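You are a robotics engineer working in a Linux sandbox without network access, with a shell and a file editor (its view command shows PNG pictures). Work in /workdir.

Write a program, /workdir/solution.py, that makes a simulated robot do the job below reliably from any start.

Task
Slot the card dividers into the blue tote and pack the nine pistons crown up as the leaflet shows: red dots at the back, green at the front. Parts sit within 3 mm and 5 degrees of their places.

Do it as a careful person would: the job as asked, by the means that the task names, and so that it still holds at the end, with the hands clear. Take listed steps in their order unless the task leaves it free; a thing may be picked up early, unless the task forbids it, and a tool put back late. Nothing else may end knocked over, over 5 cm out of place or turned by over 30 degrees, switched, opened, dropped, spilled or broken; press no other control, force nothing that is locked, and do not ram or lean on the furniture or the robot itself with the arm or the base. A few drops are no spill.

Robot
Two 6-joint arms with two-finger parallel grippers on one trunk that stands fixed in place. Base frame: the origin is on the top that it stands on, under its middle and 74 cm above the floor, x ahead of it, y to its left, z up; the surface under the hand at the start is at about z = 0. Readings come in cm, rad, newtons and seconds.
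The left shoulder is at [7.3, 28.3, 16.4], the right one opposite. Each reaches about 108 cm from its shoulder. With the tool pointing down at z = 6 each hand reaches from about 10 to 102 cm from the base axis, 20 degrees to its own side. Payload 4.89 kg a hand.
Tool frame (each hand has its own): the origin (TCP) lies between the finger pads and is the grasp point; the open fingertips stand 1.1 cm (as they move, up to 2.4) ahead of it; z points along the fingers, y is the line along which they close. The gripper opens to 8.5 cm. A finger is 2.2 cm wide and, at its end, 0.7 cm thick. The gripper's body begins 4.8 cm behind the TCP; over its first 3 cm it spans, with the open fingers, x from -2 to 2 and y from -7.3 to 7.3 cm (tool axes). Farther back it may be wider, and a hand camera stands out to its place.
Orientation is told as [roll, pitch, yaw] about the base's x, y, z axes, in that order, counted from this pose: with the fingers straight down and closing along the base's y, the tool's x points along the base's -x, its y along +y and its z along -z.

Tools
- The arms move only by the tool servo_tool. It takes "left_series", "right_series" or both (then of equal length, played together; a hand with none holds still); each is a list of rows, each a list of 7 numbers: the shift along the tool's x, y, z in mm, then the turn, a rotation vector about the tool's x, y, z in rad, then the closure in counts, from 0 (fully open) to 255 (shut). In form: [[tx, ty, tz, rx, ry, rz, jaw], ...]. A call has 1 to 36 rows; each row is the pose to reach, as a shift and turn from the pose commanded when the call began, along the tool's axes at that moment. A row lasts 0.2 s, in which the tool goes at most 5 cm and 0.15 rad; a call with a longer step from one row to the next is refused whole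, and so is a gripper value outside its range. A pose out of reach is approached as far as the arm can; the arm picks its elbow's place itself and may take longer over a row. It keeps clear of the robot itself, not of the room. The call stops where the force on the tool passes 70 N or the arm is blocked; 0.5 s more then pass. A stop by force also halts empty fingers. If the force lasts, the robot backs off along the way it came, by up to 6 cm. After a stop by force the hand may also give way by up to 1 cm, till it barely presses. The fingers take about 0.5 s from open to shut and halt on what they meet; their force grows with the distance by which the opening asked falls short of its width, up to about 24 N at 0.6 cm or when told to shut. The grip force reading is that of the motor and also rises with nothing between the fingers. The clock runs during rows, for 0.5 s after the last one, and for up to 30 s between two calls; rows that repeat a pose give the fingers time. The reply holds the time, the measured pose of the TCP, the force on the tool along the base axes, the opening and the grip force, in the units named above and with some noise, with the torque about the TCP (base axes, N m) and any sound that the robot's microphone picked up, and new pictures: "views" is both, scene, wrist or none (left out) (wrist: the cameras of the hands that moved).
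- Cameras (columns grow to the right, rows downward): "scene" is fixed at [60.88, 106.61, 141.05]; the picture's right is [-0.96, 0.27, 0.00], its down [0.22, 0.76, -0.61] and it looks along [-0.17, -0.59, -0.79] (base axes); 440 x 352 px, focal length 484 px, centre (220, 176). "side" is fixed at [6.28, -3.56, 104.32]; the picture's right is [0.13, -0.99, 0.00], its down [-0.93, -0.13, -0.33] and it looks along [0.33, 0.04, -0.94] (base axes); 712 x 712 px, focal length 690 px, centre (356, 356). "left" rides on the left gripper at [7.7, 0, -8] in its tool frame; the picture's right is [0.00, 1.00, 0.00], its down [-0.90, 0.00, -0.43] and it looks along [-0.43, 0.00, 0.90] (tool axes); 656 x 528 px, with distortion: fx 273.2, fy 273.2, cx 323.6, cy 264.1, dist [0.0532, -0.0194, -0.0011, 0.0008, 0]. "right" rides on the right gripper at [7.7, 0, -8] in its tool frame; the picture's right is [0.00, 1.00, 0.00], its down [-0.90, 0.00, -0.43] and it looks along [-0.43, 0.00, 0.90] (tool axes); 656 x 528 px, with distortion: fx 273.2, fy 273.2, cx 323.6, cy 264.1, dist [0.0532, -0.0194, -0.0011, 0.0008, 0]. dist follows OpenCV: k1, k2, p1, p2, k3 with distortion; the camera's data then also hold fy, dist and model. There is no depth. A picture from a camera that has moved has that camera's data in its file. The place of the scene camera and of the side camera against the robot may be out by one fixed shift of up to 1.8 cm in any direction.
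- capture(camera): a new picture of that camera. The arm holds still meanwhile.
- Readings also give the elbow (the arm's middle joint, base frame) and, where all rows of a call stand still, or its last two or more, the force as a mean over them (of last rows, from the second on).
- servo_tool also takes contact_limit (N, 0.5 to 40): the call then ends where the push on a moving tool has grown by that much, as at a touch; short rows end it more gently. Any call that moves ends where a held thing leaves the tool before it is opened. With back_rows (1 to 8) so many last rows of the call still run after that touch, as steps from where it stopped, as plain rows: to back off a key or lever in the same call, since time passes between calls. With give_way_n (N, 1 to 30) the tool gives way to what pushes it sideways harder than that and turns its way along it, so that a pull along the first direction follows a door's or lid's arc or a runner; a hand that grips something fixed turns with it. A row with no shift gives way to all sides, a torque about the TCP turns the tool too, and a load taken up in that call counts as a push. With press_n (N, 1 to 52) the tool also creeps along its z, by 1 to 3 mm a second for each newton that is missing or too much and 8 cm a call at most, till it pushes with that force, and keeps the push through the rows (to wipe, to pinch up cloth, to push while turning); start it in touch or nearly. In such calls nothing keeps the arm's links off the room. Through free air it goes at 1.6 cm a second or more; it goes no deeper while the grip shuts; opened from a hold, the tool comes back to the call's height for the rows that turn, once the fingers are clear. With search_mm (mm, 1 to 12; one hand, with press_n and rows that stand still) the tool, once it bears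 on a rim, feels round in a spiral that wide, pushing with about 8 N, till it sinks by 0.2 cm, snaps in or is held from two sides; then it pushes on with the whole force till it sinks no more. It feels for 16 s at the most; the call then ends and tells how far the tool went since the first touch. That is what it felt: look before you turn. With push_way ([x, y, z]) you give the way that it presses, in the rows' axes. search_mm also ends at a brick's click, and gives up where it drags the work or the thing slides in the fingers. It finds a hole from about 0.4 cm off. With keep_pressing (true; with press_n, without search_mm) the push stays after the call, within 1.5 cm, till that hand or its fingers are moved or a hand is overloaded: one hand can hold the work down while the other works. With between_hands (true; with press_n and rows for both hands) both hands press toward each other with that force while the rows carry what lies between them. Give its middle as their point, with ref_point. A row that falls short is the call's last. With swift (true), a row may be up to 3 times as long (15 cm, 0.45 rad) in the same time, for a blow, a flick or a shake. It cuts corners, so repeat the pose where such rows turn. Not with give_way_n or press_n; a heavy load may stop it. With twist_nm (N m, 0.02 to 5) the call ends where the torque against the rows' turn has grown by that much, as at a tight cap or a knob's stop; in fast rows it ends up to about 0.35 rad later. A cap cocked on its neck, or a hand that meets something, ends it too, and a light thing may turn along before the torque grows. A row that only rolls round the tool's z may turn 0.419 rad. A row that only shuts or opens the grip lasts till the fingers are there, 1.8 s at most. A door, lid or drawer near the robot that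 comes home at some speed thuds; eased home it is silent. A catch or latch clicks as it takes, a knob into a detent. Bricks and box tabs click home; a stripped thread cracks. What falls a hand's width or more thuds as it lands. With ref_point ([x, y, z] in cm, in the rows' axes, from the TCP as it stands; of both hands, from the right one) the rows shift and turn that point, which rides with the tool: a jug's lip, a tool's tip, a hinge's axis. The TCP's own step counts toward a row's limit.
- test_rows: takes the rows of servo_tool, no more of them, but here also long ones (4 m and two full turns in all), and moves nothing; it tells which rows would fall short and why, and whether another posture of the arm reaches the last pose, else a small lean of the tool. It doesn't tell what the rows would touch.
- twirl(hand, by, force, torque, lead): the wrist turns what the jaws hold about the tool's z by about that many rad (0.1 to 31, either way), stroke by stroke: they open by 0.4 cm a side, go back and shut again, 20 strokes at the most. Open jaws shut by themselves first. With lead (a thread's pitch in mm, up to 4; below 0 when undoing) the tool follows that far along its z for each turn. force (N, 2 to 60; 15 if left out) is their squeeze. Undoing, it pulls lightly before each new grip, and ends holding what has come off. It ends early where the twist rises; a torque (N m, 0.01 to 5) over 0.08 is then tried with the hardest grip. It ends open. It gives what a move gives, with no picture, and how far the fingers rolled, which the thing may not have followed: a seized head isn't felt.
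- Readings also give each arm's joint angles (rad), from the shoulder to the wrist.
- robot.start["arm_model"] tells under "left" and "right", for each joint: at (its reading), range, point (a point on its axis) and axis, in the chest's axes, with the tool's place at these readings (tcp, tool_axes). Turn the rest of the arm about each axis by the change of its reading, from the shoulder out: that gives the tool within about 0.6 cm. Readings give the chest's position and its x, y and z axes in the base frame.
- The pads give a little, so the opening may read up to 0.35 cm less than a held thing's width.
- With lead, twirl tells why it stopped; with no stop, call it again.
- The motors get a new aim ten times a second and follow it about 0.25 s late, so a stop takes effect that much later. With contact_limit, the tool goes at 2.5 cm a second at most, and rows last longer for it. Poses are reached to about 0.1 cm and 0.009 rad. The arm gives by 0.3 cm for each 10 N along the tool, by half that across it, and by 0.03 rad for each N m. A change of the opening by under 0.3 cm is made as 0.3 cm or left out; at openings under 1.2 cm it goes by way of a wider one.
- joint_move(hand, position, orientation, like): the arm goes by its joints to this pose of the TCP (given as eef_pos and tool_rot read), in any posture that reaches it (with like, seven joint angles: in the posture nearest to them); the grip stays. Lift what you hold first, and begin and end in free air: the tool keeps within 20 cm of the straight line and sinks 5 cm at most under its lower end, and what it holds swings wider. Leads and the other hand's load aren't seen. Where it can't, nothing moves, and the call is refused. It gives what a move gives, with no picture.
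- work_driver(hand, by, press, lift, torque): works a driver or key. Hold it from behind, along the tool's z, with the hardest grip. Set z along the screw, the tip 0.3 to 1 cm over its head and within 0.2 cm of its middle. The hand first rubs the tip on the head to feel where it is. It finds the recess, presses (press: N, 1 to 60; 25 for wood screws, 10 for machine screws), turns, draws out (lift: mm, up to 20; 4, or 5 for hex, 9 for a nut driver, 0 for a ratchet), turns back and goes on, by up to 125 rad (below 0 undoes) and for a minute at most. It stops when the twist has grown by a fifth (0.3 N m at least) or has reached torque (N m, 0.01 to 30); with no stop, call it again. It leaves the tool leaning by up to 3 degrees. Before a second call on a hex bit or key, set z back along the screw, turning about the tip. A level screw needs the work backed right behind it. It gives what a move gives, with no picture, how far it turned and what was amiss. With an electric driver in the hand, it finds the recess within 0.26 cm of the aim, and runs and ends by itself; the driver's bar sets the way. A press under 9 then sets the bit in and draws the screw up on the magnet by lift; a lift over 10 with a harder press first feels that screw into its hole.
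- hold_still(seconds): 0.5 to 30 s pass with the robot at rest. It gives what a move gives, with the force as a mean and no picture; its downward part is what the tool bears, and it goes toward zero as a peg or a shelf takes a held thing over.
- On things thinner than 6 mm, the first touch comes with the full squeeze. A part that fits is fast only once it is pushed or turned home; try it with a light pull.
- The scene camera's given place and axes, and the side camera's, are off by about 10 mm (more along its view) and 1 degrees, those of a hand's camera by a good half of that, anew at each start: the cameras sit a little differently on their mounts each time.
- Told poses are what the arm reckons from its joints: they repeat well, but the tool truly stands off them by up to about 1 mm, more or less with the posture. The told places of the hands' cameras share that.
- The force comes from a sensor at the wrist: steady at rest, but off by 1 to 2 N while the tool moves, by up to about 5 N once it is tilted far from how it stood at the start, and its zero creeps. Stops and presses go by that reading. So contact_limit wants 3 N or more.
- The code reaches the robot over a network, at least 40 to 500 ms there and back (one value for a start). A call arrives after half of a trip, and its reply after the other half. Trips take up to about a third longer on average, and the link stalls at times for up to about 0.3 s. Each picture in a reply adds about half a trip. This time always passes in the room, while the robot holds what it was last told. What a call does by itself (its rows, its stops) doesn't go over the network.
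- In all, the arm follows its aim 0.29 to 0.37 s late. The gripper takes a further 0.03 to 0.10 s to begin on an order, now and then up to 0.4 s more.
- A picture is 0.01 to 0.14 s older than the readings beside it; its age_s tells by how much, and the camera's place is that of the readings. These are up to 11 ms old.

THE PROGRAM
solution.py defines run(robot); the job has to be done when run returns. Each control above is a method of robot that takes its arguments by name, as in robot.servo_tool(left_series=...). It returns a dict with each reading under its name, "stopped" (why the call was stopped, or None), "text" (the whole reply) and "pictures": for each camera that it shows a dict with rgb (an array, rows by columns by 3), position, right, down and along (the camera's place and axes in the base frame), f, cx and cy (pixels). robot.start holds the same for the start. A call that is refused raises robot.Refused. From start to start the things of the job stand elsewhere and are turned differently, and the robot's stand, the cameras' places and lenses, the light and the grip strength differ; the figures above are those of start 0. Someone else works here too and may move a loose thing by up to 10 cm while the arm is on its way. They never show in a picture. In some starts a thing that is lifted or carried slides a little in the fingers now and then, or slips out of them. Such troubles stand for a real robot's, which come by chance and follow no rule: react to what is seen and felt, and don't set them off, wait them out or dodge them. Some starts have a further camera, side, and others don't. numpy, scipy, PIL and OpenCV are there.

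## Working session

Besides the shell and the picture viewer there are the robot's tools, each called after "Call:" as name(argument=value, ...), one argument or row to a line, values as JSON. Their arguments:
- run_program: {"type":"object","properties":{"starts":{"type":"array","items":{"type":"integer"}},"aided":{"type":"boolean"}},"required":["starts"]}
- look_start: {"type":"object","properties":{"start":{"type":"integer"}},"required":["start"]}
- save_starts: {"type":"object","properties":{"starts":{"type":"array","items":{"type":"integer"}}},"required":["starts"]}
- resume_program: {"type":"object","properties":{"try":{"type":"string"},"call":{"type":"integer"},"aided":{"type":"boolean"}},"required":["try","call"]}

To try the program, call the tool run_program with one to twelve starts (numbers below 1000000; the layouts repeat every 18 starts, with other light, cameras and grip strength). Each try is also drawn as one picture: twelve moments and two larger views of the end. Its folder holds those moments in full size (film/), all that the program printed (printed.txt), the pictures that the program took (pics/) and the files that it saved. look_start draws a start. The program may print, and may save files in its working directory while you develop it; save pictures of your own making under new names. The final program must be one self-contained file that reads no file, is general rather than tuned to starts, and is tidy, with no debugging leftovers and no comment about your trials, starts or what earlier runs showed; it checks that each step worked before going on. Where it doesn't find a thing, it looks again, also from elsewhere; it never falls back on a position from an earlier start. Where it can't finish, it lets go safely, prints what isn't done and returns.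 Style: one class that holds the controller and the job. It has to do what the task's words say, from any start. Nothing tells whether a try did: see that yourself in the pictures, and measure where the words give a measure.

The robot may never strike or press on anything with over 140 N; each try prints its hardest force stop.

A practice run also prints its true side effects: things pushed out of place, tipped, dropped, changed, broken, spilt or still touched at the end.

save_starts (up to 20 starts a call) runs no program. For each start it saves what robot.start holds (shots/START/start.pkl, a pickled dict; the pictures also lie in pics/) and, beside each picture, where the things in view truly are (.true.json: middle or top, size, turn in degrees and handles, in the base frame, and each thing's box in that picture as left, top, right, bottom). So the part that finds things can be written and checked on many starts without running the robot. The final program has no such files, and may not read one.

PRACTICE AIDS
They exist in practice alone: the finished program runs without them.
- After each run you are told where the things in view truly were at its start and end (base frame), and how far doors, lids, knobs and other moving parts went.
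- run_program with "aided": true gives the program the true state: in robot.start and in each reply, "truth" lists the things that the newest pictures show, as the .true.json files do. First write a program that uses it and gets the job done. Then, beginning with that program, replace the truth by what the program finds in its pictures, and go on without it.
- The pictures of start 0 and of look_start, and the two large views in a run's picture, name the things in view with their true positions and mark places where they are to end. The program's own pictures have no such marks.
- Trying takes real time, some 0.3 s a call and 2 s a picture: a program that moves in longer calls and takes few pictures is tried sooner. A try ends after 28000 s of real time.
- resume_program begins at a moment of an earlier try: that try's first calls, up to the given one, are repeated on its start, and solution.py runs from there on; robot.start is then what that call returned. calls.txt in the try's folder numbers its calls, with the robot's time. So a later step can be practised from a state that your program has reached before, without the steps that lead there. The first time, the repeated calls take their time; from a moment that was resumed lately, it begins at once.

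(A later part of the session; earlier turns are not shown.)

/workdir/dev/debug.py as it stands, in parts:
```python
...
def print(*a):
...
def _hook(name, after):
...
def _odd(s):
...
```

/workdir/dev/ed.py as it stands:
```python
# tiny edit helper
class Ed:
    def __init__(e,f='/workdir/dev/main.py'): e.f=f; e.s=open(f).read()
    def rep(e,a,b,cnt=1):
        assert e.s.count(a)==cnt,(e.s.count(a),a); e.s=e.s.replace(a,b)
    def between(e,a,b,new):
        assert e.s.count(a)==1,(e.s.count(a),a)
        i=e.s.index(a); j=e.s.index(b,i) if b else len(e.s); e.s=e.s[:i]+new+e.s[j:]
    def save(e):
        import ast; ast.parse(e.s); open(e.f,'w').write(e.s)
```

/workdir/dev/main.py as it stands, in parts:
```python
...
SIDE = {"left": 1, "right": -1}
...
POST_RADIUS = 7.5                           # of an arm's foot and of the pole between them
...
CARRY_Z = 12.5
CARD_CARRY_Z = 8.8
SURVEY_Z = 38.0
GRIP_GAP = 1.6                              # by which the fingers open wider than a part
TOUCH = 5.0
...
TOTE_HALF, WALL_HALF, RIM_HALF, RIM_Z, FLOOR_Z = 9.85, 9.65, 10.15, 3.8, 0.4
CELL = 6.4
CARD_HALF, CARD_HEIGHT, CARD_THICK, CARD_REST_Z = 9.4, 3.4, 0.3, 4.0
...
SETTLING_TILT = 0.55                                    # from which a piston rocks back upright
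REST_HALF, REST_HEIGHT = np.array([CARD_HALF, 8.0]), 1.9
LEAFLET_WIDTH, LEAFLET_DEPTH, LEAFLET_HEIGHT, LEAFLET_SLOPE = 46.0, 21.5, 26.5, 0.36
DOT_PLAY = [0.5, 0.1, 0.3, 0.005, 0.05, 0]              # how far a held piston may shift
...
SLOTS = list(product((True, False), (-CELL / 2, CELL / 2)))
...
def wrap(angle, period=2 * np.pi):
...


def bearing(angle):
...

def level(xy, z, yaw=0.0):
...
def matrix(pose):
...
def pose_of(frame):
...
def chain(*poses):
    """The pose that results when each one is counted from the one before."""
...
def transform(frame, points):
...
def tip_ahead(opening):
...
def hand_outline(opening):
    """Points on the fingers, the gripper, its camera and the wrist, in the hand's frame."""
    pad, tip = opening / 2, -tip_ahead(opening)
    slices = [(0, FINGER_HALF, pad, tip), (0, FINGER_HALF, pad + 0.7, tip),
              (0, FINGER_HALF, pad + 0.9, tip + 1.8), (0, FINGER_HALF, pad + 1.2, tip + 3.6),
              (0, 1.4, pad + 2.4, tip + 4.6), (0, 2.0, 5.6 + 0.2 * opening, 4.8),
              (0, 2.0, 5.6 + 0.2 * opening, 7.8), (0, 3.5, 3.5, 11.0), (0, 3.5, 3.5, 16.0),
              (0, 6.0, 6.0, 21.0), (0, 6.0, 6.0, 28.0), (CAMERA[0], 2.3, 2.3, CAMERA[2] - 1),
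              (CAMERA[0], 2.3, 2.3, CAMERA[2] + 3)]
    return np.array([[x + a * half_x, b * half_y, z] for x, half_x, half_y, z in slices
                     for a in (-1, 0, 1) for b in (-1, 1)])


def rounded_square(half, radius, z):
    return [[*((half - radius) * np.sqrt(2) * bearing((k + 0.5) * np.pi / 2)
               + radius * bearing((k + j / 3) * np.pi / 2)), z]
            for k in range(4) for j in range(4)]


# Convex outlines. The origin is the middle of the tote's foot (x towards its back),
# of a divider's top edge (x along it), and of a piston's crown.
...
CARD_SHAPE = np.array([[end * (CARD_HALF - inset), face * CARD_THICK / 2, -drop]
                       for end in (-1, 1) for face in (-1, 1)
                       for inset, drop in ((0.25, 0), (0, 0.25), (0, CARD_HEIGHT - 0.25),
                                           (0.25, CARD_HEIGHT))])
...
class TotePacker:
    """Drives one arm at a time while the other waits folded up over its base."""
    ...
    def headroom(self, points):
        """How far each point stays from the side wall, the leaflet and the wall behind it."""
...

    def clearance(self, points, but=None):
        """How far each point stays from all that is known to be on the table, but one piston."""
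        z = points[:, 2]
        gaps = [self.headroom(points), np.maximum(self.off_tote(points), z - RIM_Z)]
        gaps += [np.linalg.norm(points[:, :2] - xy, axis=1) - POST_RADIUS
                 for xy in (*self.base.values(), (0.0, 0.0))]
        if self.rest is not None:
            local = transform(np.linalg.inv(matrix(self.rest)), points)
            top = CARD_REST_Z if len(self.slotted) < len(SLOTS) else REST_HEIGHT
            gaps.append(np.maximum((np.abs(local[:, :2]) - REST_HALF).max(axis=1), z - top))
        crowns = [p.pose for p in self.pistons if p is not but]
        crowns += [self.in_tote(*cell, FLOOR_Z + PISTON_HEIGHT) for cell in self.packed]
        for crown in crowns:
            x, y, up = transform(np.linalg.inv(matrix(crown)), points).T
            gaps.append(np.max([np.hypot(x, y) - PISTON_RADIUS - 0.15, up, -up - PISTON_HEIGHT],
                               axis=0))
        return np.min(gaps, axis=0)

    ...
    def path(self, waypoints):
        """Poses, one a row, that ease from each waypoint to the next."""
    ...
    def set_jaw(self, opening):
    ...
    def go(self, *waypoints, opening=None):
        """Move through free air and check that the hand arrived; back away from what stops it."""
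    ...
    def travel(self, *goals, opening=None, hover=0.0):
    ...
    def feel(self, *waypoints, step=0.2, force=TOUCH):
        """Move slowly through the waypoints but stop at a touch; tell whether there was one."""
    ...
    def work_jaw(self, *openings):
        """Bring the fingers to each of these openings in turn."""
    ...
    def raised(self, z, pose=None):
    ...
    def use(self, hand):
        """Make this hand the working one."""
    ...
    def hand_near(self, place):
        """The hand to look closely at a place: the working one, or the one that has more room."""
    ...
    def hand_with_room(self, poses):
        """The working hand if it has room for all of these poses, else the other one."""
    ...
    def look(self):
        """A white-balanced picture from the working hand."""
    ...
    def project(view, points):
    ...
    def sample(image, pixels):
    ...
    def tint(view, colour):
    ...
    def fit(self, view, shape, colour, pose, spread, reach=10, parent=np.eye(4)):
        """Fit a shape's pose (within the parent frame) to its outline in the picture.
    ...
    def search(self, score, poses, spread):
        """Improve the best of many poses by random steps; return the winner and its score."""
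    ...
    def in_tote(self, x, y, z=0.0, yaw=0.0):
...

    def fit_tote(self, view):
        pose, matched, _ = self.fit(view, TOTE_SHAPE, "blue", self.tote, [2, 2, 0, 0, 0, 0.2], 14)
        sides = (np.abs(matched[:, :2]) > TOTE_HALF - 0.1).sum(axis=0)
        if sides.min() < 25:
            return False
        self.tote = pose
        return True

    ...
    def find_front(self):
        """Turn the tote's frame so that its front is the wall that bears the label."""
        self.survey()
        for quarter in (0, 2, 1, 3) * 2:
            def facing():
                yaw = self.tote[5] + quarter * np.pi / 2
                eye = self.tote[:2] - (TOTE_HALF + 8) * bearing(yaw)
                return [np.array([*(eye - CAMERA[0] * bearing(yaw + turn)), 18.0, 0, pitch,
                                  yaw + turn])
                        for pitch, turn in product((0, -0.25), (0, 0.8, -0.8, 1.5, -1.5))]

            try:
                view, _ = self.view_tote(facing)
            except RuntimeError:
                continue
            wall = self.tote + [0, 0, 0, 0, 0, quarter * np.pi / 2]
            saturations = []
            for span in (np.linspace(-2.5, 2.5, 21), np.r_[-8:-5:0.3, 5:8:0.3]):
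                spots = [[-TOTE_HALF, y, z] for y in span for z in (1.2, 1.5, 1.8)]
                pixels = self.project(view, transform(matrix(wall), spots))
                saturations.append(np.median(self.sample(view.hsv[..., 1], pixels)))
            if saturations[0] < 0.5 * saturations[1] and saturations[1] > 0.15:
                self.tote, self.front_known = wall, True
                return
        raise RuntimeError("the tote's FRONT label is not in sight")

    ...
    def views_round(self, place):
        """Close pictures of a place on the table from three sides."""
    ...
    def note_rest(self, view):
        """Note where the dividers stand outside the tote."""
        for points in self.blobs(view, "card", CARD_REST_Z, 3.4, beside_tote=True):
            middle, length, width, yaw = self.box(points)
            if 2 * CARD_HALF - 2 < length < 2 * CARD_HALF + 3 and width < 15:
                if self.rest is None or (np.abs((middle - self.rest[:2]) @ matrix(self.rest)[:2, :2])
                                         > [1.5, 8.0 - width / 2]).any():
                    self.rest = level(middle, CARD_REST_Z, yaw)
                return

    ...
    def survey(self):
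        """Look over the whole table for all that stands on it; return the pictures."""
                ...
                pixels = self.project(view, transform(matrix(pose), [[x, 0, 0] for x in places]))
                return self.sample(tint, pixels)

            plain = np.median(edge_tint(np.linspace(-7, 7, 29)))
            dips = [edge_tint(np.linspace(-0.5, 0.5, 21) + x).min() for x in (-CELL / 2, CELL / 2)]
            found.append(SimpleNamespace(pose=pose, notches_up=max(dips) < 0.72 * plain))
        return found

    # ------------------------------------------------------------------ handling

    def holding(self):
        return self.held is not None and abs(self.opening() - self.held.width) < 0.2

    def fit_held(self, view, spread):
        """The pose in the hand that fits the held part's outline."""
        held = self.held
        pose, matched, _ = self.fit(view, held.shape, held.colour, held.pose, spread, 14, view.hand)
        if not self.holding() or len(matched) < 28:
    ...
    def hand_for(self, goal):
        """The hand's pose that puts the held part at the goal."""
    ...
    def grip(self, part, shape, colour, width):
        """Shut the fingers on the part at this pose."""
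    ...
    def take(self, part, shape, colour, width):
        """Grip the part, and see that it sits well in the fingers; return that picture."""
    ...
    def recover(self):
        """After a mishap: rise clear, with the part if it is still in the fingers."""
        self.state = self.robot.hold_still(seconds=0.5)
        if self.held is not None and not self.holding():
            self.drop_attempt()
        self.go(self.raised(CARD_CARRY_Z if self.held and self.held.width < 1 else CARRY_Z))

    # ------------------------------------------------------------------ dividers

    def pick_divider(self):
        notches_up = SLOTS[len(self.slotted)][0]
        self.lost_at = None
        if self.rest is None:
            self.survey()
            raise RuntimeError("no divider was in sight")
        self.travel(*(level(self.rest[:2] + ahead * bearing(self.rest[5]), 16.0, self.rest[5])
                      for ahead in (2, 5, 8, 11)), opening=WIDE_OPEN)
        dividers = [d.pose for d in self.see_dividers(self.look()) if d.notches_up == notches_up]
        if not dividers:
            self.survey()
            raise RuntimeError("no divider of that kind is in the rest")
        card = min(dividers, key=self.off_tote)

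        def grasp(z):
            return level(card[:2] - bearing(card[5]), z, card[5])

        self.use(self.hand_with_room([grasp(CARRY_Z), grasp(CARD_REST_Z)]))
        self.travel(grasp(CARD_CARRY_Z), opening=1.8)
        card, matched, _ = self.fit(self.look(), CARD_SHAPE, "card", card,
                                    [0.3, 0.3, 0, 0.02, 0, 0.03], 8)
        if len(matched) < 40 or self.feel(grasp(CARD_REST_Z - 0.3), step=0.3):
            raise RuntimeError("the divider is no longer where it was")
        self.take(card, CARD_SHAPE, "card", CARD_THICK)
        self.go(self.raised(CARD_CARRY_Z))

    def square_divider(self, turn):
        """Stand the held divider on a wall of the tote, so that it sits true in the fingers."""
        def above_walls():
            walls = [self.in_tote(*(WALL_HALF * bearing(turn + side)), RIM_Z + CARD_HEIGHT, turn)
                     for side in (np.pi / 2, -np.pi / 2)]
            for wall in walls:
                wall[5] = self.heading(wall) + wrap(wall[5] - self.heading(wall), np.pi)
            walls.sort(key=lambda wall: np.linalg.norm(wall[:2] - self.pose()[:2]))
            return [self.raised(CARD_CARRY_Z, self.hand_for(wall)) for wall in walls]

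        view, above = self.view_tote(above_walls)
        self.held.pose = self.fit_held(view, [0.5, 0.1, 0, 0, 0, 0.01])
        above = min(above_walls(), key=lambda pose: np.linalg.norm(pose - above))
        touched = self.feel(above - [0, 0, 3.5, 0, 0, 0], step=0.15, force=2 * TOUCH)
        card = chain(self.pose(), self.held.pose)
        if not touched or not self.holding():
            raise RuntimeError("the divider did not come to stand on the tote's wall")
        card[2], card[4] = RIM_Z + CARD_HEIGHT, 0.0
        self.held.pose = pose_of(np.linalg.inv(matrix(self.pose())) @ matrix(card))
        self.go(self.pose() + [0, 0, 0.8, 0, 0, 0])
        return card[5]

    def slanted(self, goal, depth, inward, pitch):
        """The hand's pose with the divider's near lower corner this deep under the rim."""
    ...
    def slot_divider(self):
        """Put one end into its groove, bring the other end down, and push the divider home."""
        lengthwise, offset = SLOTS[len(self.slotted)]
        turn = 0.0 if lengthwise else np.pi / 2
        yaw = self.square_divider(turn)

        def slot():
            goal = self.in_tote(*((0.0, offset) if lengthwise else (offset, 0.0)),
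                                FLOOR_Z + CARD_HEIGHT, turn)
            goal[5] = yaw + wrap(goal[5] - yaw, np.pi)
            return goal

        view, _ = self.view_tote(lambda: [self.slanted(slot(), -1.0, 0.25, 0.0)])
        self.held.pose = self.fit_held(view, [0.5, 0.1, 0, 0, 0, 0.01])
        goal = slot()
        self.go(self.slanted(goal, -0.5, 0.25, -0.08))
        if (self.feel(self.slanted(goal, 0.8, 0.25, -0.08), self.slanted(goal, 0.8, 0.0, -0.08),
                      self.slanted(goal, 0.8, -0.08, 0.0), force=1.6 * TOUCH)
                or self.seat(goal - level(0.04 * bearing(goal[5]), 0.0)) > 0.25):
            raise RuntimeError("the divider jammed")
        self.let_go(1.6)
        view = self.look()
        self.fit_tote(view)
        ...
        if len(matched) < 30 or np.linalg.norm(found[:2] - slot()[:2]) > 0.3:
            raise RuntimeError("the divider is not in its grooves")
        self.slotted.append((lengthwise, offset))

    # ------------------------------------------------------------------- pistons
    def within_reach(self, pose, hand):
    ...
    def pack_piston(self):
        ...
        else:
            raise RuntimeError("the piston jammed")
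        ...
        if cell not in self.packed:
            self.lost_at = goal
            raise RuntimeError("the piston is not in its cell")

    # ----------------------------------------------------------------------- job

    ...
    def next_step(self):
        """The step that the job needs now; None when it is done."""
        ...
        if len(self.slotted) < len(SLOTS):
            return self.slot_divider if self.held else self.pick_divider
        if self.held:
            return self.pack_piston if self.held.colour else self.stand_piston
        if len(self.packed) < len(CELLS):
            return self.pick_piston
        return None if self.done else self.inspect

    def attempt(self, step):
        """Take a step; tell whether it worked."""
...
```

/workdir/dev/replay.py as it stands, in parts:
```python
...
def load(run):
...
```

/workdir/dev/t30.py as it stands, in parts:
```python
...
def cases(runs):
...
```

View /workdir/dev/a.png

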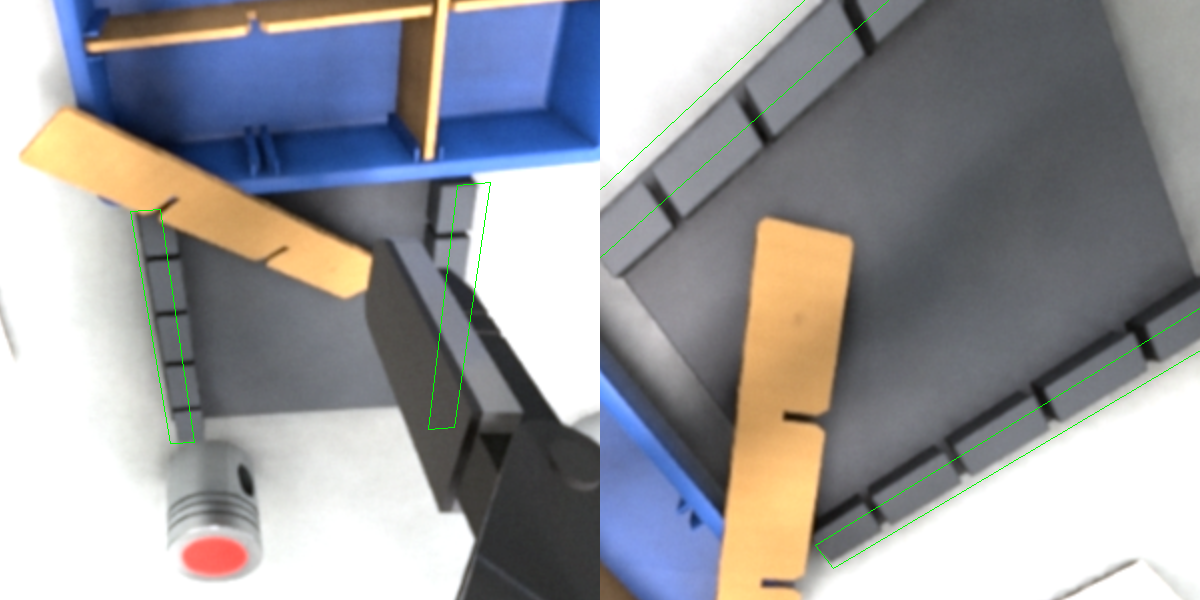

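```bash
cd /workdir && python - <<'E'
import sys; sys.path.insert(0,'dev')
from ed import Ed
e=Ed()
e.rep('''    # ------------------------------------------------------------------ handling
''','''    def card_match(self, view, mask, poses):
        """How well the outlines of dividers whose middles have these poses fit a mask."""
        along, face, up = Rotation.from_euler("xyz", poses[:, 3:]).as_matrix().transpose(2, 0, 1)
        out = np.cross(along, poses[:, :3] - view.camera[:3, 3])
        out /= np.linalg.norm(out, axis=1, keepdims=True)
        edge = sum(size / 2 * axis * np.sign((axis * out).sum(axis=1, keepdims=True))
                   for size, axis in ((CARD_HEIGHT, up), (CARD_THICK, face)))
        rim = [(x * along + side * edge, side * out) for x in np.linspace(-8.5, 8.5, 5)
               for side in (-1, 1)]
        rim += [(end * CARD_HALF * along + side * edge, end * along)
                for end in (-1, 1) for side in (-0.5, 0.5)]
        points = poses[:, :3] + [[at - 0.15 * normal, at + 0.2 * normal] for at, normal in rim]
        inner, outer = self.sample(mask, self.project(view, points.reshape(-1, 3))).reshape(
            points.shape[:3]).mean(axis=0)
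        return inner - 0.6 * outer

    def see_loose_dividers(self, views, place):
        """The dividers round a place that are in no slot, whether they stand or lie.

        Each one is given as the frame of its middle, with z towards the notches.
        """
        masks = [self.mask(view, "card") for view in views]
        known, found = [matrix(self.slot(k)) for k in range(len(self.slotted))], []
        spots = self.random.uniform([-15, -15, 0], [15, 15, 6], (200000, 3)) + [*place[:2], 0]
        while len(self.slotted) + len(found) < len(SLOTS):
            for (view, mask), frame in product(zip(views, masks), known):
                hull = cv2.convexHull(np.int32(self.project(view, transform(frame, CARD_SHAPE)).round()))
                cover = cv2.dilate(cv2.fillPoly(np.zeros_like(mask), [hull], 1), np.ones((5, 5)))
                mask[cover * mask > 0] = 0.3
            soft = [cv2.GaussianBlur(mask, (0, 0), 1.2) for mask in masks]
            inside = sum(self.sample(mask, self.project(view, spots)) for view, mask in zip(views, soft))
            seeds = np.c_[spots[np.argsort(-inside)[:1500]].repeat(30, axis=0),
                          self.random.uniform(-1, 1, (45000, 3)) * [np.pi / 2, 0.3, np.pi / 2]]
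            pose, score = self.search(lambda poses: np.mean(
                [self.card_match(view, mask, poses) for view, mask in zip(views, soft)], axis=0),
                seeds, [1.5, 1.5, 0.6, 0.3, 0.06, 0.1])
            if score < 0.45:
                break
            frames = [matrix(pose), matrix(chain(pose, [0, 0, 0, np.pi, 0, 0]))]
            notches = [[x + dx, 0, 1.2] for x in (-CELL / 2, CELL / 2) for dx in np.linspace(-0.4, 0.4, 9)]
            found.append(min(frames, key=lambda frame: sum(
                self.sample(self.tint(view, "card"), self.project(view, transform(frame, notches)))
                .reshape(2, -1).min(axis=1).sum() for view in views)))
            known = [found[-1] @ matrix(level((0, 0), CARD_HEIGHT / 2))]
        return found

    # ------------------------------------------------------------------ handling
''')
e.rep('''    def fit_tote(self, view):
''','''    def slot(self, number):
        """The pose of the divider that stands in this slot."""
        lengthwise, offset = SLOTS[number]
        if lengthwise:
            return self.in_tote(0.0, offset, FLOOR_Z + CARD_HEIGHT)
        return self.in_tote(offset, 0.0, FLOOR_Z + CARD_HEIGHT, np.pi / 2)

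    def fit_tote(self, view):
''')
e.save()
E
cat > dev/t31.py <<'E'
import sys; sys.path.insert(0,'dev')
from t30 import *
from multiprocessing import Pool
def work(run):
    out=[]
    for run,n,P,views,cs in cases([run]):
        sc=[]; f=P.search
        P.search=lambda *a:(lambda r:(sc.append(round(r[1],2)),r)[1])(M.TotePacker.search(P,*a))
        t=time.time(); found=P.see_loose_dividers(views,P.lost_at)
        T=[t for c in cs for t in c.r['truth'] if 'card' in t['name']]
        s=f'{run} {n} slotted {len(P.slotted)} {time.time()-t:.0f}s {sc}'
        for F in found:
            t=min(T,key=lambda t:np.linalg.norm(F[:3,3]-t['centre']))
            s+=f"\n     {np.round(F[:3,3],1)} err {np.round(F[:3,3]-t['centre'],2)} tilt {np.degrees(np.arccos(F[2,2])):.0f} vs {t['tilt']}  zdir {np.degrees(np.arctan2(F[1,2],F[0,2])):.0f} yaw {t['yaw']}"
        out.append(s)
    return '\n'.join(out)
if __name__=='__main__':
    with Pool(6) as p:
        for s in p.imap(work,[f'028_start{k}' for k in (sys.argv[1:] or range(33,45))]): print(s)
E
nproc; OMP_NUM_THREADS=1 python dev/t31.py
```

```text
2
028_start33 99 slotted 2 17s [np.float32(0.75), np.float32(0.74)]
     [33.3 12.1  2.4] err [-0.11  0.01  0.12] tilt 179 vs 180  zdir 68 yaw -124.0
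     [30.6 24.3  2.3] err [-0.03  0.   -0.01] tilt 177 vs 180  zdir 89 yaw -92.0
028_start33 143 slotted 2 16s [np.float32(0.84), np.float32(0.65)]
     [34.1 14.6  3.4] err [ 0.07 -0.06 -0.07] tilt 96 vs 97  zdir 118 yaw -124.0
     [33.4 12.   2.5] err [0.06 0.06 0.2 ] tilt 174 vs 175  zdir 62 yaw -124.0
028_start34 103 slotted 2 16s [np.float32(0.84), np.float32(0.45)]
     [37.   5.9  3.9] err [-0.01 -0.12 -0.07] tilt 90 vs 90  zdir 28 yaw -68.0
028_start34 129 slotted 2 15s [np.float32(0.84), np.float32(0.67)]
     [36.  15.5  2.1] err [-0.07 -0.03 -0.01] tilt 91 vs 90  zdir 50 yaw 63.0
     [36.9  5.9  3.9] err [-0.07 -0.07 -0.08] tilt 86 vs 90  zdir 27 yaw -114.0
028_start35 75 slotted 1 22s [np.float32(0.88), np.float32(0.83), np.float32(0.74)]
     [35.3 13.8  2.1] err [0.11 0.1  0.  ] tilt 89 vs 90  zdir -90 yaw -107.0
     [34.9 22.6  2.4] err [0.17 0.09 0.06] tilt 179 vs 180  zdir 75 yaw -90.0
     [34.9 26.2  2.4] err [0.16 0.1  0.05] tilt 177 vs 180  zdir 79 yaw -90.0
028_start35 100 slotted 2 14s [np.float32(0.89), np.float32(0.86)]
     [35.3 13.8  2.1] err [ 0.13  0.15 -0.02] tilt 92 vs 90  zdir -90 yaw 95.0
     [34.  20.3  3.7] err [0.15 0.05 0.06] tilt 180 vs 180  zdir 57 yaw -99.0
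028_start36 85 slotted 1 22s [np.float32(0.67), np.float32(0.59), np.float32(0.66)]
     [34.7 22.4  2.3] err [-0.05  0.06 -0.02] tilt 179 vs 180  zdir 111 yaw -90.0
     [34.7 26.2  2.3] err [-0.03  0.28 -0.02] tilt 170 vs 180  zdir 104 yaw -90.0
     [32.7 16.2  3.7] err [ 0.02 -0.03  0.1 ] tilt 1 vs 0  zdir -140 yaw -89.0
028_start36 110 slotted 2 16s [np.float32(0.8), np.float32(0.67)]
     [32.7 18.2  2.1] err [ 0.01  0.03 -0.01] tilt 93 vs 90  zdir 91 yaw -94.0
     [39.  11.   1.4] err [ 0.03 -0.04  0.03] tilt 85 vs 84  zdir 41 yaw 91.0
028_start37 75 slotted 1 22s [np.float32(0.72), np.float32(0.68), np.float32(0.67)]
     [34.7 27.4  2.6] err [0.02 0.03 0.28] tilt 178 vs 180  zdir 75 yaw -90.0
     [32.9 16.2  1.1] err [ 0.08  0.01 -0.08] tilt 96 vs 90  zdir -81 yaw 8.0
     [34.7 31.6  2.8] err [-0.04  0.59  0.47] tilt 36 vs 180  zdir -89 yaw -90.0
028_start37 100 slotted 2 15s [np.float32(0.76), np.float32(0.44)]
     [38.8 11.7  4. ] err [ 0.05  0.06 -0.03] tilt 87 vs 90  zdir 35 yaw 28.0
028_start38 123 slotted 3 9s [np.float32(0.81)]
     [33.   7.3  3.3] err [ 0.04  0.06 -0.04] tilt 104 vs 103  zdir 44 yaw -89.0
028_start39 51 slotted 0 31s [np.float32(0.7), np.float32(0.67), np.float32(0.67), np.float32(0.61)]
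     [33.7 22.   1.9] err [-0.13  0.17 -0.38] tilt 176 vs 180  zdir 159 yaw -90.0
     [34.  18.3  1.5] err [ 0.15  0.12 -0.81] tilt 2 vs 0  zdir -29 yaw -90.0
     [33.7 25.4  2.3] err [-0.07 -0.01  0.03] tilt 177 vs 180  zdir 97 yaw -90.0
     [33.  13.6  3.7] err [0.08 0.   0.09] tilt 1 vs 0  zdir -87 yaw -89.0
028_start39 76 slotted 0 21s [np.float32(0.73), np.float32(0.71), np.float32(0.63), np.float32(0.56)]
     [33.8 18.2  2.3] err [ 0.05 -0.02  0.03] tilt 1 vs 0  zdir -64 yaw -90.0
     [33.8 25.4  2.2] err [-0.01  0.03 -0.06] tilt 178 vs 180  zdir 85 yaw -90.0
     [33.7 21.7  2.5] err [-0.07 -0.05  0.22] tilt 177 vs 180  zdir 110 yaw -90.0
     [28.5  9.4  1.7] err [ 0.01 -0.08  0.05] tilt 3 vs 0  zdir 58 yaw -85.0
028_start40 138 slotted 3 7s [np.float32(0.73)]
     [19.3 -3.1  0.1] err [ 0.01 -0.05 -0.06] tilt 87 vs 90  zdir -8 yaw 14.0
028_start41 148 slotted 3 8s [np.float32(0.79)]
     [38.3 -0.   5.6] err [ 0.09 -0.04  0.06] tilt 178 vs 180  zdir -27 yaw 178.0
028_start42 80 slotted 1 17s [np.float32(0.79), np.float32(0.57), np.float32(0.62)]
     [29.6 17.2  2.3] err [-0.07 -0.07  0.  ] tilt 178 vs 180  zdir 111 yaw -90.0
     [25.4  4.4  1.4] err [ 0.02  0.03 -0.33] tilt 6 vs 14  zdir -92 yaw -95.0
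     [30.  21.3  2.6] err [0.33 0.51 0.27] tilt 29 vs 180  zdir -87 yaw -90.0
028_start42 106 slotted 2 9s [np.float32(0.81), np.float32(0.51)]
     [32.6  6.9  0.8] err [ 0.   -0.11  0.07] tilt 89 vs 85  zdir 61 yaw 90.0
     [25.4  5.7  1.1] err [-0.13 -0.02 -0.23] tilt 133 vs 50  zdir -96 yaw -98.0
028_start43 51 slotted 0 21s [np.float32(0.72), np.float32(0.64), np.float32(0.71), np.float32(0.64)]
     [34.7 18.8  2.3] err [-0.    0.12  0.05] tilt 1 vs 0  zdir -25 yaw -90.0
     [34.7 22.4  2.6] err [0.01 0.06 0.25] tilt 179 vs 180  zdir 65 yaw -90.0
     [32.9 13.1  3.7] err [0.   0.09 0.07] tilt 0 vs 0  zdir -164 yaw -89.0
     [34.9 26.7  2.5] err [0.19 0.8  0.2 ] tilt 150 vs 180  zdir 88 yaw -90.0
028_start43 76 slotted 0 12s [np.float32(0.67), np.float32(0.83), np.float32(0.7), np.float32(0.66)]
     [34.6 22.4  2.5] err [-0.06  0.08  0.19] tilt 179 vs 180  zdir 86 yaw -90.0
     [32.4 12.9  3.6] err [0.03 0.07 0.03] tilt 0 vs 0  zdir 33 yaw -89.0
     [34.7 18.8  2.4] err [-0.04  0.12  0.1 ] tilt 1 vs 0  zdir -30 yaw -90.0
     [34.9 26.7  2.4] err [0.17 0.8  0.14] tilt 152 vs 180  zdir 88 yaw -90.0
028_start44 94 slotted 1 16s [np.float32(0.85), np.float32(0.83), np.float32(0.77)]
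     [23.6 24.2  2.1] err [ 0.06  0.03 -0.04] tilt 90 vs 90  zdir -89 yaw -70.0
     [24.8 32.3  2.4] err [0.11 0.03 0.07] tilt 178 vs 180  zdir 116 yaw -90.0
     [24.8 35.9  2.3] err [ 0.1   0.02 -0.  ] tilt 177 vs 180  zdir 105 yaw -90.0
028_start44 120 slotted 2 9s [np.float32(0.77), np.float32(0.71)]
     [27.8 24.1  2.9] err [0.09 0.07 0.01] tilt 98 vs 98  zdir 114 yaw -104.0
     [24.8 35.9  2.3] err [0.1  0.07 0.01] tilt 178 vs 180  zdir 81 yaw -90.0
```

```bash
cd /workdir && python - <<'E'
import sys; sys.path.insert(0,'dev')
from ed import Ed
e=Ed()
e.rep('''REST_HALF, REST_HEIGHT = np.array([CARD_HALF, 8.0]), 1.9
''','''CARD_BOX = (CARD_HALF, CARD_THICK / 2, CARD_HEIGHT / 2)
REST_HALF, REST_HEIGHT, REST_PLATE = 8.2, 1.9, 0.6
RAIL_OFFSET, RAIL_HALF = 6.65, 0.85                     # of the rest's two slotted rails
''')
e.between('''    def clearance(self, points, but=None):''','''        crowns = [p.pose for p in self.pistons if p is not but]''','''    def bulks(self):
        """Frames and half sizes of boxes round the tote and the rest with all that they hold."""
        boxes = [(matrix(self.tote), (RIM_HALF, RIM_HALF, RIM_Z))]
        if self.rest is not None:
            top = CARD_REST_Z if len(self.slotted) < len(SLOTS) else REST_HEIGHT
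            boxes.append((matrix(self.rest), (CARD_HALF, REST_HALF, top)))
        return boxes

    def shells(self):
        """Frames and half sizes of the floors, walls and rails, and of the slotted dividers."""
        boxes = [(matrix(self.tote), (RIM_HALF, RIM_HALF, FLOOR_Z))]
        boxes += [(matrix(self.in_tote(*(WALL_HALF * bearing(turn)), 0.0, turn)),
                   (RIM_HALF - WALL_HALF, RIM_HALF, RIM_Z)) for turn in np.arange(4) * np.pi / 2]
        boxes += [(matrix(self.slot(k)) @ matrix(level((0, 0), -CARD_HEIGHT / 2)), CARD_BOX)
                  for k in range(len(self.slotted))]
        if self.rest is not None:
            boxes.append((matrix(self.rest), (RAIL_OFFSET, REST_HALF, REST_PLATE)))
            boxes += [(matrix(chain(self.rest, level((x, 0), 0.0))), (RAIL_HALF, REST_HALF, REST_HEIGHT))
                      for x in (-RAIL_OFFSET, RAIL_OFFSET)]
        return boxes

    def clearance(self, points, but=None, boxes=None):
        """How far each point stays from all that is known to be on the table, but one piston."""
        gaps = [self.headroom(points)]
        gaps += [(np.abs(transform(np.linalg.inv(frame), points)) - half).max(axis=1)
                 for frame, half in boxes or self.bulks()]
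        gaps += [np.linalg.norm(points[:, :2] - xy, axis=1) - POST_RADIUS
                 for xy in (*self.base.values(), (0.0, 0.0))]
''')
e.rep("self.rest = level(middle, CARD_REST_Z, yaw)","self.rest = level(middle, 0.0, yaw)")
e.rep("> [1.5, 8.0 - width / 2]).any():","> [1.5, REST_HALF - width / 2]).any():")
e.rep('''    return np.array([[x + a * half_x, b * half_y, z] for x, half_x, half_y, z in slices
                     for a in (-1, 0, 1) for b in (-1, 1)])
''','''    return np.array([[x + a * half_x, b * half_y, z] for x, half_x, half_y, z in slices
                     for a in (-1, 0, 1) for b in (-1, 1)])


def hand_skin(opening):
    """The hand's outline with points between, so close that no thin wall passes through."""
    slices = hand_outline(opening).reshape(-1, 3, 2, 3)
    return np.vstack([ndimage.zoom(part, (5, 2.4, 1, 1), order=1).reshape(-1, 3)
                      for part in (slices[:7], slices[:1] * [1, 1, 0] + slices[:3] * [0, 0, 1])]
                     + [slices[7:].reshape(-1, 3)])
''')
e.between('''    def pick_divider(self):''','''        if self.rest is None:
            self.survey()''','''    def pick_divider(self):
        notches_up = SLOTS[len(self.slotted)][0]
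''')
e.rep('''            self.survey()
            raise RuntimeError("no divider of that kind is in the rest")
        card = min(dividers, key=self.off_tote)

        def grasp(z):
            return level(card[:2] - bearing(card[5]), z, card[5])

        self.use(self.hand_with_room([grasp(CARRY_Z), grasp(CARD_REST_Z)]))
        self.travel(grasp(CARD_CARRY_Z), opening=1.8)
        card, matched, _ = self.fit(self.look(), CARD_SHAPE, "card", card,
                                    [0.3, 0.3, 0, 0.02, 0, 0.03], 8)
        if len(matched) < 40 or self.feel(grasp(CARD_REST_Z - 0.3), step=0.3):
            raise RuntimeError("the divider is no longer where it was")
        self.take(card, CARD_SHAPE, "card", CARD_THICK)
        self.go(self.raised(CARD_CARRY_Z))
''','''            self.lost_at = self.rest
            raise RuntimeError("no divider of that kind stands in the rest")
        card = min(dividers, key=self.off_tote)

        def grasp():
            return chain(level(card, card[2], card[5]), CARD_GRASP)

        self.use(self.hand_with_room([self.raised(CARRY_Z, grasp()), grasp()]))
        self.travel(self.raised(CARD_CARRY_Z, grasp()), opening=1.8)
        card, matched, _ = self.fit(self.look(), CARD_SHAPE, "card", card,
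                                    [0.3, 0.3, 0, 0.02, 0, 0.03], 8)
        if len(matched) < 40 or self.feel(grasp(), step=0.3):
            self.lost_at = card
            raise RuntimeError("the divider is no longer where it was")
        self.take(card, CARD_SHAPE, "card", CARD_THICK)
        self.go(self.raised(CARD_CARRY_Z))

    @staticmethod
    def scoop(card, along, lean, bite, opening):
        """Poses that take a divider by its faces, at the edge towards its frame's z.

        If it lies flatter than the hand leans, one finger first slips under that edge and
        raises it about the other one. Returns the poses and that of the edge at the end.
        """
        slope = np.arctan2(-card[2, 1], card[2, 2])
        side, swing = np.sign(slope), max(0.0, abs(slope) - lean)
        foot = chain(pose_of(card), level((0, 0), -CARD_HEIGHT / 2))
        poses = []
        for share, push, depth in ((0, -0.3, -2.0), (0, -0.3, bite), (0.05, 0.15, bite),
                                   (0.35, 0.3, bite), (0.7, 0.3, bite), (1, 0.0, min(2.6, 3 * bite))):
            left = (1 - share) * swing
            edge = chain(foot, [0, 0, 0, side * share * swing, 0, 0], level((0, 0), CARD_HEIGHT))
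            aside = min((opening - CARD_THICK) / 2 + push, CARD_HEIGHT * np.sin(left))
            poses.append(chain(edge, [0, 0, 0, side * left, 0, 0],
                               level((along, -side * aside), tip_ahead(opening) - depth)))
        return poses, edge

    def scoops(self, card, others):
        """Costs, openings, poses and final edges of the ways to take a divider by this edge."""
        boxes = self.shells() + [(other, CARD_BOX) for other in others]
        flat = abs(card[2, 1]) > 0.6
        for flip, along, lean, bite, opening in product(
                (0.0, np.pi), np.arange(-6.0, 6.1, 1.0) if flat else np.arange(-9.0, 9.1, 1.0),
                (0.35, 0.5, 0.65), (0.45, 0.65, 0.9), (2.2, 3.0) if flat else (1.4, 2.2)):
            poses, edge = self.scoop(card @ matrix(level((0, 0), 0.0, flip)), along, lean, bite, opening)
            if not all(self.within_reach(pose, self.hand) for pose in (poses[0], poses[-1])):
                continue
            skin = hand_skin(opening)
            entry = np.vstack([transform(matrix(pose), skin) for pose in poses[:2]])
            later = np.vstack([transform(matrix(pose), skin) for pose in poses[3:]])
            room = min(self.clearance(entry, boxes=boxes + [(card, CARD_BOX)]).min() + 0.1,
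                       self.clearance(later, boxes=boxes).min(), entry[:, 2].min(), later[:, 2].min())
            if room > 0.1:
                yield (0.06 * abs(along + 1) - lean - 0.6 * bite - 3 * min(room, 0.4),
                       opening, poses, edge)

    def astray(self, card):
        """Above 1 if a divider with this frame does not stand in a slot of the rest."""
        if self.rest is None:
            return np.inf
        local = np.linalg.inv(matrix(self.rest)) @ card
        return max(abs(local[1, 3]) / REST_HALF, abs(local[1, 0]) / 0.15, abs(local[2, 1]) / 0.7,
                   abs(local[2, 3] + CARD_HEIGHT / 2 - CARD_REST_Z) / 0.5)

    def retrieve_divider(self):
        """Look for a divider that has gone astray, and take it from where it stands or lies."""
        place, number = self.lost_at, len(self.slotted)
        self.use(self.hand_near(place))
        views = self.views_round(place)
        self.fit_tote(views[0])
        cards = sorted(self.see_loose_dividers(views, place), key=self.astray, reverse=True)
        if not cards or self.astray(cards[0]) < 1:
            self.lost_at = None
            if len(cards) + number < len(SLOTS):
                self.survey()
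            return
        card = cards[0] @ matrix([0, 0, 0, 0.0 if SLOTS[number][0] else np.pi, 0, 0])
        self.lost_at = pose_of(card)
        if np.linalg.norm(transform(card, [0, 0, CARD_HEIGHT / 2]) - self.slot(number)[:3]) < 0.3:
            self.slotted.append(SLOTS[number])
            self.lost_at = None
            return
        options = sorted(self.scoops(card, cards[1:]), key=lambda option: option[0])
        if card[2, 2] < -0.4 or not options:
            raise RuntimeError("no finger gets under the divider's edge")
        self.set_jaw(options[0][1])
        start = self.travel(*(option[2][0] for option in options[:20]), hover=CARRY_Z)
        _, opening, poses, edge = next(option for option in options if option[2][0] is start)
        self.set_jaw(opening)
        if self.feel(start, step=0.4) or self.feel(*poses[1:], step=0.1):
            raise RuntimeError("a finger met something on its way to the divider")
        self.take(edge, CARD_SHAPE, "card", CARD_THICK)
        self.lost_at = None
        self.go(self.pose() + level((0, 0), 7.0))
''')
e.rep('''GRIP_GAP = 1.6 ''','''CARD_GRASP = [-1.0, 0, -0.3, 0, 0, 0]       # counted from the middle of a divider's top edge
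GRIP_GAP = 1.6 ''')
e.rep('''            walls = [self.in_tote(*(WALL_HALF * bearing(turn + side)), RIM_Z + CARD_HEIGHT, turn)
''','''            walls = [self.in_tote(*(WALL_HALF * bearing(turn + side)), CARD_CARRY_Z + 0.3, turn)
''')
e.rep('''            return [self.raised(CARD_CARRY_Z, self.hand_for(wall)) for wall in walls]
''','''            return [self.hand_for(wall) for wall in walls]
''')
e.rep('''        card[2], card[4] = RIM_Z + CARD_HEIGHT, 0.0
        self.held.pose''','''        card[2], card[4] = RIM_Z + CARD_HEIGHT, 0.0
        if np.linalg.norm(chain(card, CARD_GRASP)[:3] - self.pose()[:3]) > 0.9:
            self.work_jaw(1.3)
            self.go(chain(card, CARD_GRASP))
            self.grip(card, CARD_SHAPE, "card", CARD_THICK)
        self.held.pose''')
e.between('''        lengthwise, offset = SLOTS[len(self.slotted)]
        turn = 0.0''','''            goal[5] = yaw + wrap(goal[5] - yaw, np.pi)''','''        number = len(self.slotted)
        yaw = self.square_divider(0.0 if SLOTS[number][0] else np.pi / 2)

        def slot():
            goal = self.slot(number)
''')
e.rep('''            raise RuntimeError("the divider is not in its grooves")
        self.slotted.append((lengthwise, offset))
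''','''            self.lost_at = goal
            raise RuntimeError("the divider is not in its grooves")
        self.slotted.append(SLOTS[number])
''')
e.rep('''            return self.slot_divider if self.held else self.pick_divider
''','''            if self.held:
                return self.slot_divider
            return self.pick_divider if self.lost_at is None else self.retrieve_divider
''')
e.rep('''        self.go(self.raised(CARD_CARRY_Z if self.held and self.held.width < 1 else CARRY_Z))
''','''        card = self.held and self.held.colour == "card"
        self.go(self.raised(CARD_CARRY_Z + 0.3 - self.held.pose[2] if card else CARRY_Z))
''')
e.save()
E
cat >> dev/debug.py <<'E'
_hook('see_loose_dividers',lambda s,r,a:('STRAY',[(np.round(F[:3,3],1).tolist(),round(np.degrees(np.arccos(F[2,2]))),round(s.astray(F),1)) for F in r],_odd(s)))
E
cat > dev/t32.py <<'E'
import sys; sys.path.insert(0,'dev')
from t30 import *
import os
from multiprocessing import Pool
def work(run):
    out=[]
    for run,n,P,views,cs in cases([run]):
        P.rest=P.rest*[1,1,0,1,1,1]; f=f'/tmp/cards_{run}_{n}.pkl'
        if not os.path.exists(f): pickle.dump(P.see_loose_dividers(views,P.lost_at),open(f,'wb'))
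        cards=sorted(pickle.load(open(f,'rb')),key=P.astray,reverse=True); t=time.time()
        s=f'{run} {n} {P.hand} slotted {len(P.slotted)} astray {[round(P.astray(c),1) for c in cards]} {np.round(cards[0][:3,3],1)}'
        for wrong in (0,1):
            card=cards[0]@M.matrix([0,0,0,np.pi*((not M.SLOTS[len(P.slotted)][0])!=wrong),0,0])
            if card[2,2]<-0.4: continue
            o=sorted(P.scoops(card,cards[1:]),key=lambda o:o[0])
            s+=f"\n    {'wrong' if wrong else 'right'} n={len(o)}"+(f" cost {o[0][0]:.2f} open {o[0][1]} entry {o[0][2][1]} held {M.pose_of(np.linalg.inv(M.matrix(o[0][2][-1]))@M.matrix(o[0][3]))[:3]}" if o else '')
        out.append(s+f' {time.time()-t:.0f}s')
    return '\n'.join(out)
if __name__=='__main__':
    with Pool(2) as p:
        for s in p.imap(work,[f'028_start{k}' for k in (sys.argv[1:] or range(33,45))]): print(s)
E
python - <<'E'
import sys; sys.path.insert(0,'/workdir/dev')
from replay import *
s=M.hand_skin(2.2); print(s.shape); print(s[(s[:,0]==0)&(s[:,1]>0)][:,1:].round(2).tolist())
E
OMP_NUM_THREADS=1 python dev/t32.py
```

```text
(736, 3)
[[1.1, -2.38], [1.22, -2.38], [1.35, -2.38], [1.47, -2.38], [1.59, -2.38], [1.72, -2.38], [1.81, -2.28], [1.85, -1.96], [1.88, -1.64], [1.92, -1.32], [1.95, -1.01], [1.99, -0.69], [2.04, -0.37], [2.09, -0.05], [2.14, 0.26], [2.19, 0.58], [2.25, 0.9], [2.3, 1.22], [2.51, 1.39], [2.72, 1.57], [2.94, 1.75], [3.15, 1.92], [3.36, 2.1], [3.65, 2.37], [4.1, 2.82], [4.55, 3.28], [4.99, 3.74], [5.44, 4.19], [5.89, 4.65], [6.04, 5.15], [6.04, 5.68], [6.04, 6.21], [6.04, 6.74], [6.04, 7.27], [6.04, 7.8], [1.1, -2.38], [1.1, -2.38], [1.1, -2.38], [1.1, -2.38], [1.1, -2.38], [1.1, -2.38], [1.1, -2.38], [1.1, -2.38], [1.1, -2.13], [1.1, -1.87], [1.1, -1.61], [1.1, -1.36], [1.1, -1.1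], [1.1, -0.84], [1.1, -0.58], [3.5, 11.0], [3.5, 16.0], [6.0, 21.0], [6.0, 28.0]]
028_start33 99 left slotted 2 astray [np.float64(3.6), np.float64(0.7)] [33.3 12.1  2.4]
    right n=234 cost -2.39 open 1.4 entry [32.431 12.606  5.629  0.022  0.005 -0.596] held [1.    0.    0.197] 2s
028_start33 143 right slotted 2 astray [np.float64(3.6), np.float64(3.1)] [33.4 12.   2.5]
    right n=162 cost -1.97 open 1.4 entry [26.601 16.173  5.782  0.108  0.012 -0.601] held [8.    0.    0.197] 4s
028_start34 103 left slotted 2 astray [np.float64(5.9)] [37.   5.9  3.9]
    right n=132 cost -2.34 open 3.0 entry [35.006  5.954  5.69   0.65   0.009 -1.091] held [1.    0.    0.279]
    wrong n=60 cost -1.86 open 3.0 entry [35.89  12.049  5.955 -0.65   0.009 -1.091] held [ 6.     0.    -0.371] 5s
028_start34 129 left slotted 2 astray [np.float64(5.9), np.float64(4.3)] [36.9  5.9  3.9]
    right n=103 cost -2.39 open 3.0 entry [34.948  6.024  5.555  0.65   0.002 -1.094] held [ 1.    -0.     0.279]
    wrong n=64 cost -1.80 open 2.2 entry [36.267 12.332  6.    -0.65   0.002 -1.094] held [ 6.    -0.    -1.034] 5s
028_start35 75 left slotted 1 astray [np.float64(1.4), np.float64(0.7), np.float64(0.3)] [35.3 13.8  2.1]
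    right n=50 cost -1.54 open 3.0 entry [34.31  12.513  4.063  0.35  -0.002  0.   ] held [ 1.     0.    -0.371]
    wrong n=93 cost -2.09 open 3.0 entry [34.309 15.378  4.037 -0.5   -0.002  0.   ] held [ 1.    -0.    -0.371] 3s
028_start35 100 left slotted 2 astray [np.float64(2.7), np.float64(1.4)] [34.  20.3  3.7]
    right n=270 cost -2.39 open 1.4 entry [33.044 20.482  6.863  0.007 -0.003 -0.154] held [1.    0.    0.197] 2s
028_start36 85 left slotted 1 astray [np.float64(2.8), np.float64(0.8), np.float64(0.3)] [32.7 16.2  3.7]
    right n=414 cost -2.39 open 1.4 entry [31.695 16.127  6.895  0.008 -0.009  0.015] held [ 1.    -0.     0.197] 3s
028_start36 110 left slotted 2 astray [np.float64(4.9), np.float64(1.4)] [39.  11.   1.4]
    right n=5 cost -1.53 open 3.0 entry [33.983 14.079  4.184  0.5    0.131 -0.839] held [ 6.     0.    -0.971]
    wrong n=8 cost -1.46 open 2.2 entry [38.966 14.538  3.902 -0.65   0.131 -0.839] held [ 3.     0.    -1.034] 3s
028_start37 75 left slotted 1 astray [np.float64(2.4), np.float64(0.9), np.float64(0.6)] [32.9 16.2  1.1]
    right n=0
    wrong n=1 cost -0.86 open 3.0 entry [38.279 18.724  4.057 -0.5   -0.106  0.153] held [-6.     0.    -0.971] 3s
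028_start37 100 left slotted 2 astray [np.float64(5.5)] [38.8 11.7  4. ]
    right n=111 cost -2.39 open 3.0 entry [36.779 11.487  5.644  0.65   0.011 -0.965] held [1.    0.    0.279]
    wrong n=64 cost -1.96 open 3.0 entry [36.764 17.555  5.899 -0.65   0.011 -0.965] held [ 6.    -0.     0.279] 5s
028_start38 123 left slotted 3 astray [np.float64(4.4)] [33.   7.3  3.3]
    right n=78 cost -1.97 open 3.0 entry [29.77   8.737  4.63   0.35  -0.229 -0.75 ] held [ 3.    -0.     0.279]
    wrong n=34 cost -2.12 open 3.0 entry [33.315  9.5    4.549 -0.65  -0.229 -0.75 ] held [ 1.    -0.    -0.371] 3s
028_start39 51 left slotted 0 astray [np.float64(2.8), np.float64(1.6), np.float64(0.8), np.float64(0.7)] [33.  13.6  3.7]
    right n=576 cost -2.39 open 1.4 entry [31.987 13.537  6.891  0.013  0.     0.021] held [1.    0.    0.197] 3s
028_start39 76 left slotted 0 astray [np.float64(1.2), np.float64(0.7), np.float64(0.4), np.float64(0.2)] [28.5  9.4  1.7]
    right n=0 4s
028_start40 138 left slotted 3 astray [np.float64(6.6)] [19.3 -3.1  0.1]
    right n=0
    wrong n=0 5s
028_start41 148 left slotted 3 astray [np.float64(6.7)] [38.3 -0.   5.6]
    right n=684 cost -2.39 open 1.4 entry [38.23   0.999  8.747  0.028 -0.013 -1.603] held [ 1.    -0.     0.197] 4s
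028_start42 80 left slotted 1 astray [np.float64(1.9), np.float64(0.7), np.float64(0.3)] [25.4  4.4  1.4]
    right n=0 4s
028_start42 106 left slotted 2 astray [np.float64(3.3), np.float64(2.5)] [32.6  6.9  0.8]
    right n=0
    wrong n=0 3s
028_start43 51 left slotted 0 astray [np.float64(2.7), np.float64(0.8), np.float64(0.5), np.float64(0.2)] [32.9 13.1  3.7]
    right n=594 cost -2.39 open 1.4 entry [31.888 13.072  6.865  0.001 -0.005  0.017] held [1.    0.    0.197] 3s
028_start43 76 left slotted 0 astray [np.float64(2.7), np.float64(0.8), np.float64(0.4), np.float64(0.2)] [32.4 12.9  3.6]
    right n=612 cost -2.39 open 1.4 entry [31.449 12.865  6.837 -0.004  0.007  0.021] held [1.    0.    0.197] 3s
028_start44 94 right slotted 1 astray [np.float64(1.4), np.float64(0.8), np.float64(0.3)] [23.6 24.2  2.1]
    right n=78 cost -1.82 open 3.0 entry [22.59  22.864  4.194  0.35   0.004  0.013] held [ 1.     0.    -0.971]
    wrong n=202 cost -2.09 open 3.0 entry [22.551 25.798  4.021 -0.5    0.004  0.013] held [ 1.     0.    -0.371] 5s
028_start44 120 right slotted 2 astray [np.float64(2.6), np.float64(0.8)] [27.8 24.1  2.9]
    right n=114 cost -1.97 open 3.0 entry [28.563 22.834  4.885  0.5    0.111  0.406] held [-0.    -0.     0.279]
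    wrong n=76 cost -2.39 open 3.0 entry [26.357 25.313  4.531 -0.65   0.111  0.406] held [ 1.    -0.     0.279] 5s
```

```bash
cd /workdir && cat > dev/mkm.py <<'E'
# usage: mkm.py exp.py RUN:CALL ...   -> solution.py that can resume any of these moments
import sys,pickle,base64,zlib,ast,numpy as np
open('/workdir/solution.py','w').write('def run(robot):\n    print("BUILD FAILED")\n')
out=open('/workdir/dev/main.py').read()+open('/workdir/dev/debug.py').read(); S=[]
for a in sys.argv[1:]:
    if a.endswith('.py'): out+='\n'+open('/workdir/dev/'+a).read(); continue
    run,call=a.split(':'); call=int(call); run='/workdir/runs/'+run
    sn=pickle.load(open(run+'/snaps.pkl','rb')); d=pickle.loads(sn[min([k for k in sn if k>=call] or [max(sn)])])
    d.pop('go',None); d.pop('_o',None)
    if d['rest'] is not None: d['rest'][2]=0
    r=[x[3] for x in pickle.load(open(run+'/log.pkl','rb')) if x[0]<=call and 'left_eef_pos' in x[3]][-1]
    S.append((r['left_eef_pos']+r['right_eef_pos'],call,d))
out+='''
import base64 as _b, zlib as _z
_S=_pk.loads(_z.decompress(_b.b64decode(%r)))
_run=run
def run(robot):
    global SNAP,CALL
    st=robot.start if 'left_eef_pos' in robot.start else robot.hold_still(seconds=0.5)
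    _,CALL,SNAP=min(_S,key=lambda s:np.linalg.norm(np.array(s[0])-np.r_[st['left_eef_pos'],st['right_eef_pos']]))
    SNAP={**TotePacker(SimpleNamespace(start={'arm_model':{h:{'point':[[6,42*s]]} for h,s in SIDE.items()}})).__dict__,**SNAP}
    _run(robot)
'''%base64.b64encode(zlib.compress(pickle.dumps(S))).decode()
ast.parse(out); open('/workdir/solution.py','w').write(out)
E
cat > dev/e31.py <<'E'
def experiment(P):
    n=len(P.slotted); bad=0
    for _ in range(10):
        if len(P.slotted)>n or bad>=3: break
        if not P.attempt(P.next_step()): bad+=1; P.attempt(P.recover)
    _print('RESULT',len(P.slotted)-n,'setbacks',bad)
E
python - <<'E'
import pickle
for r,c in (('028_start34',103),):
    sn=pickle.load(open(f'/workdir/runs/{r}/snaps.pkl','rb')); print([k for k in sn if 95<k<110])
E
python dev/mkm.py e31.py 028_start33:99 028_start34:103 028_start35:75 028_start36:85 028_start38:123 028_start41:148 028_start44:94 028_start37:75 028_start39:76 028_start40:138 028_start42:80 028_start34:129 028_start33:143 028_start43:51 && echo ok
```

```text
[96, 98, 99, 100, 101, 102, 104, 105, 106, 108, 109]
ok
```

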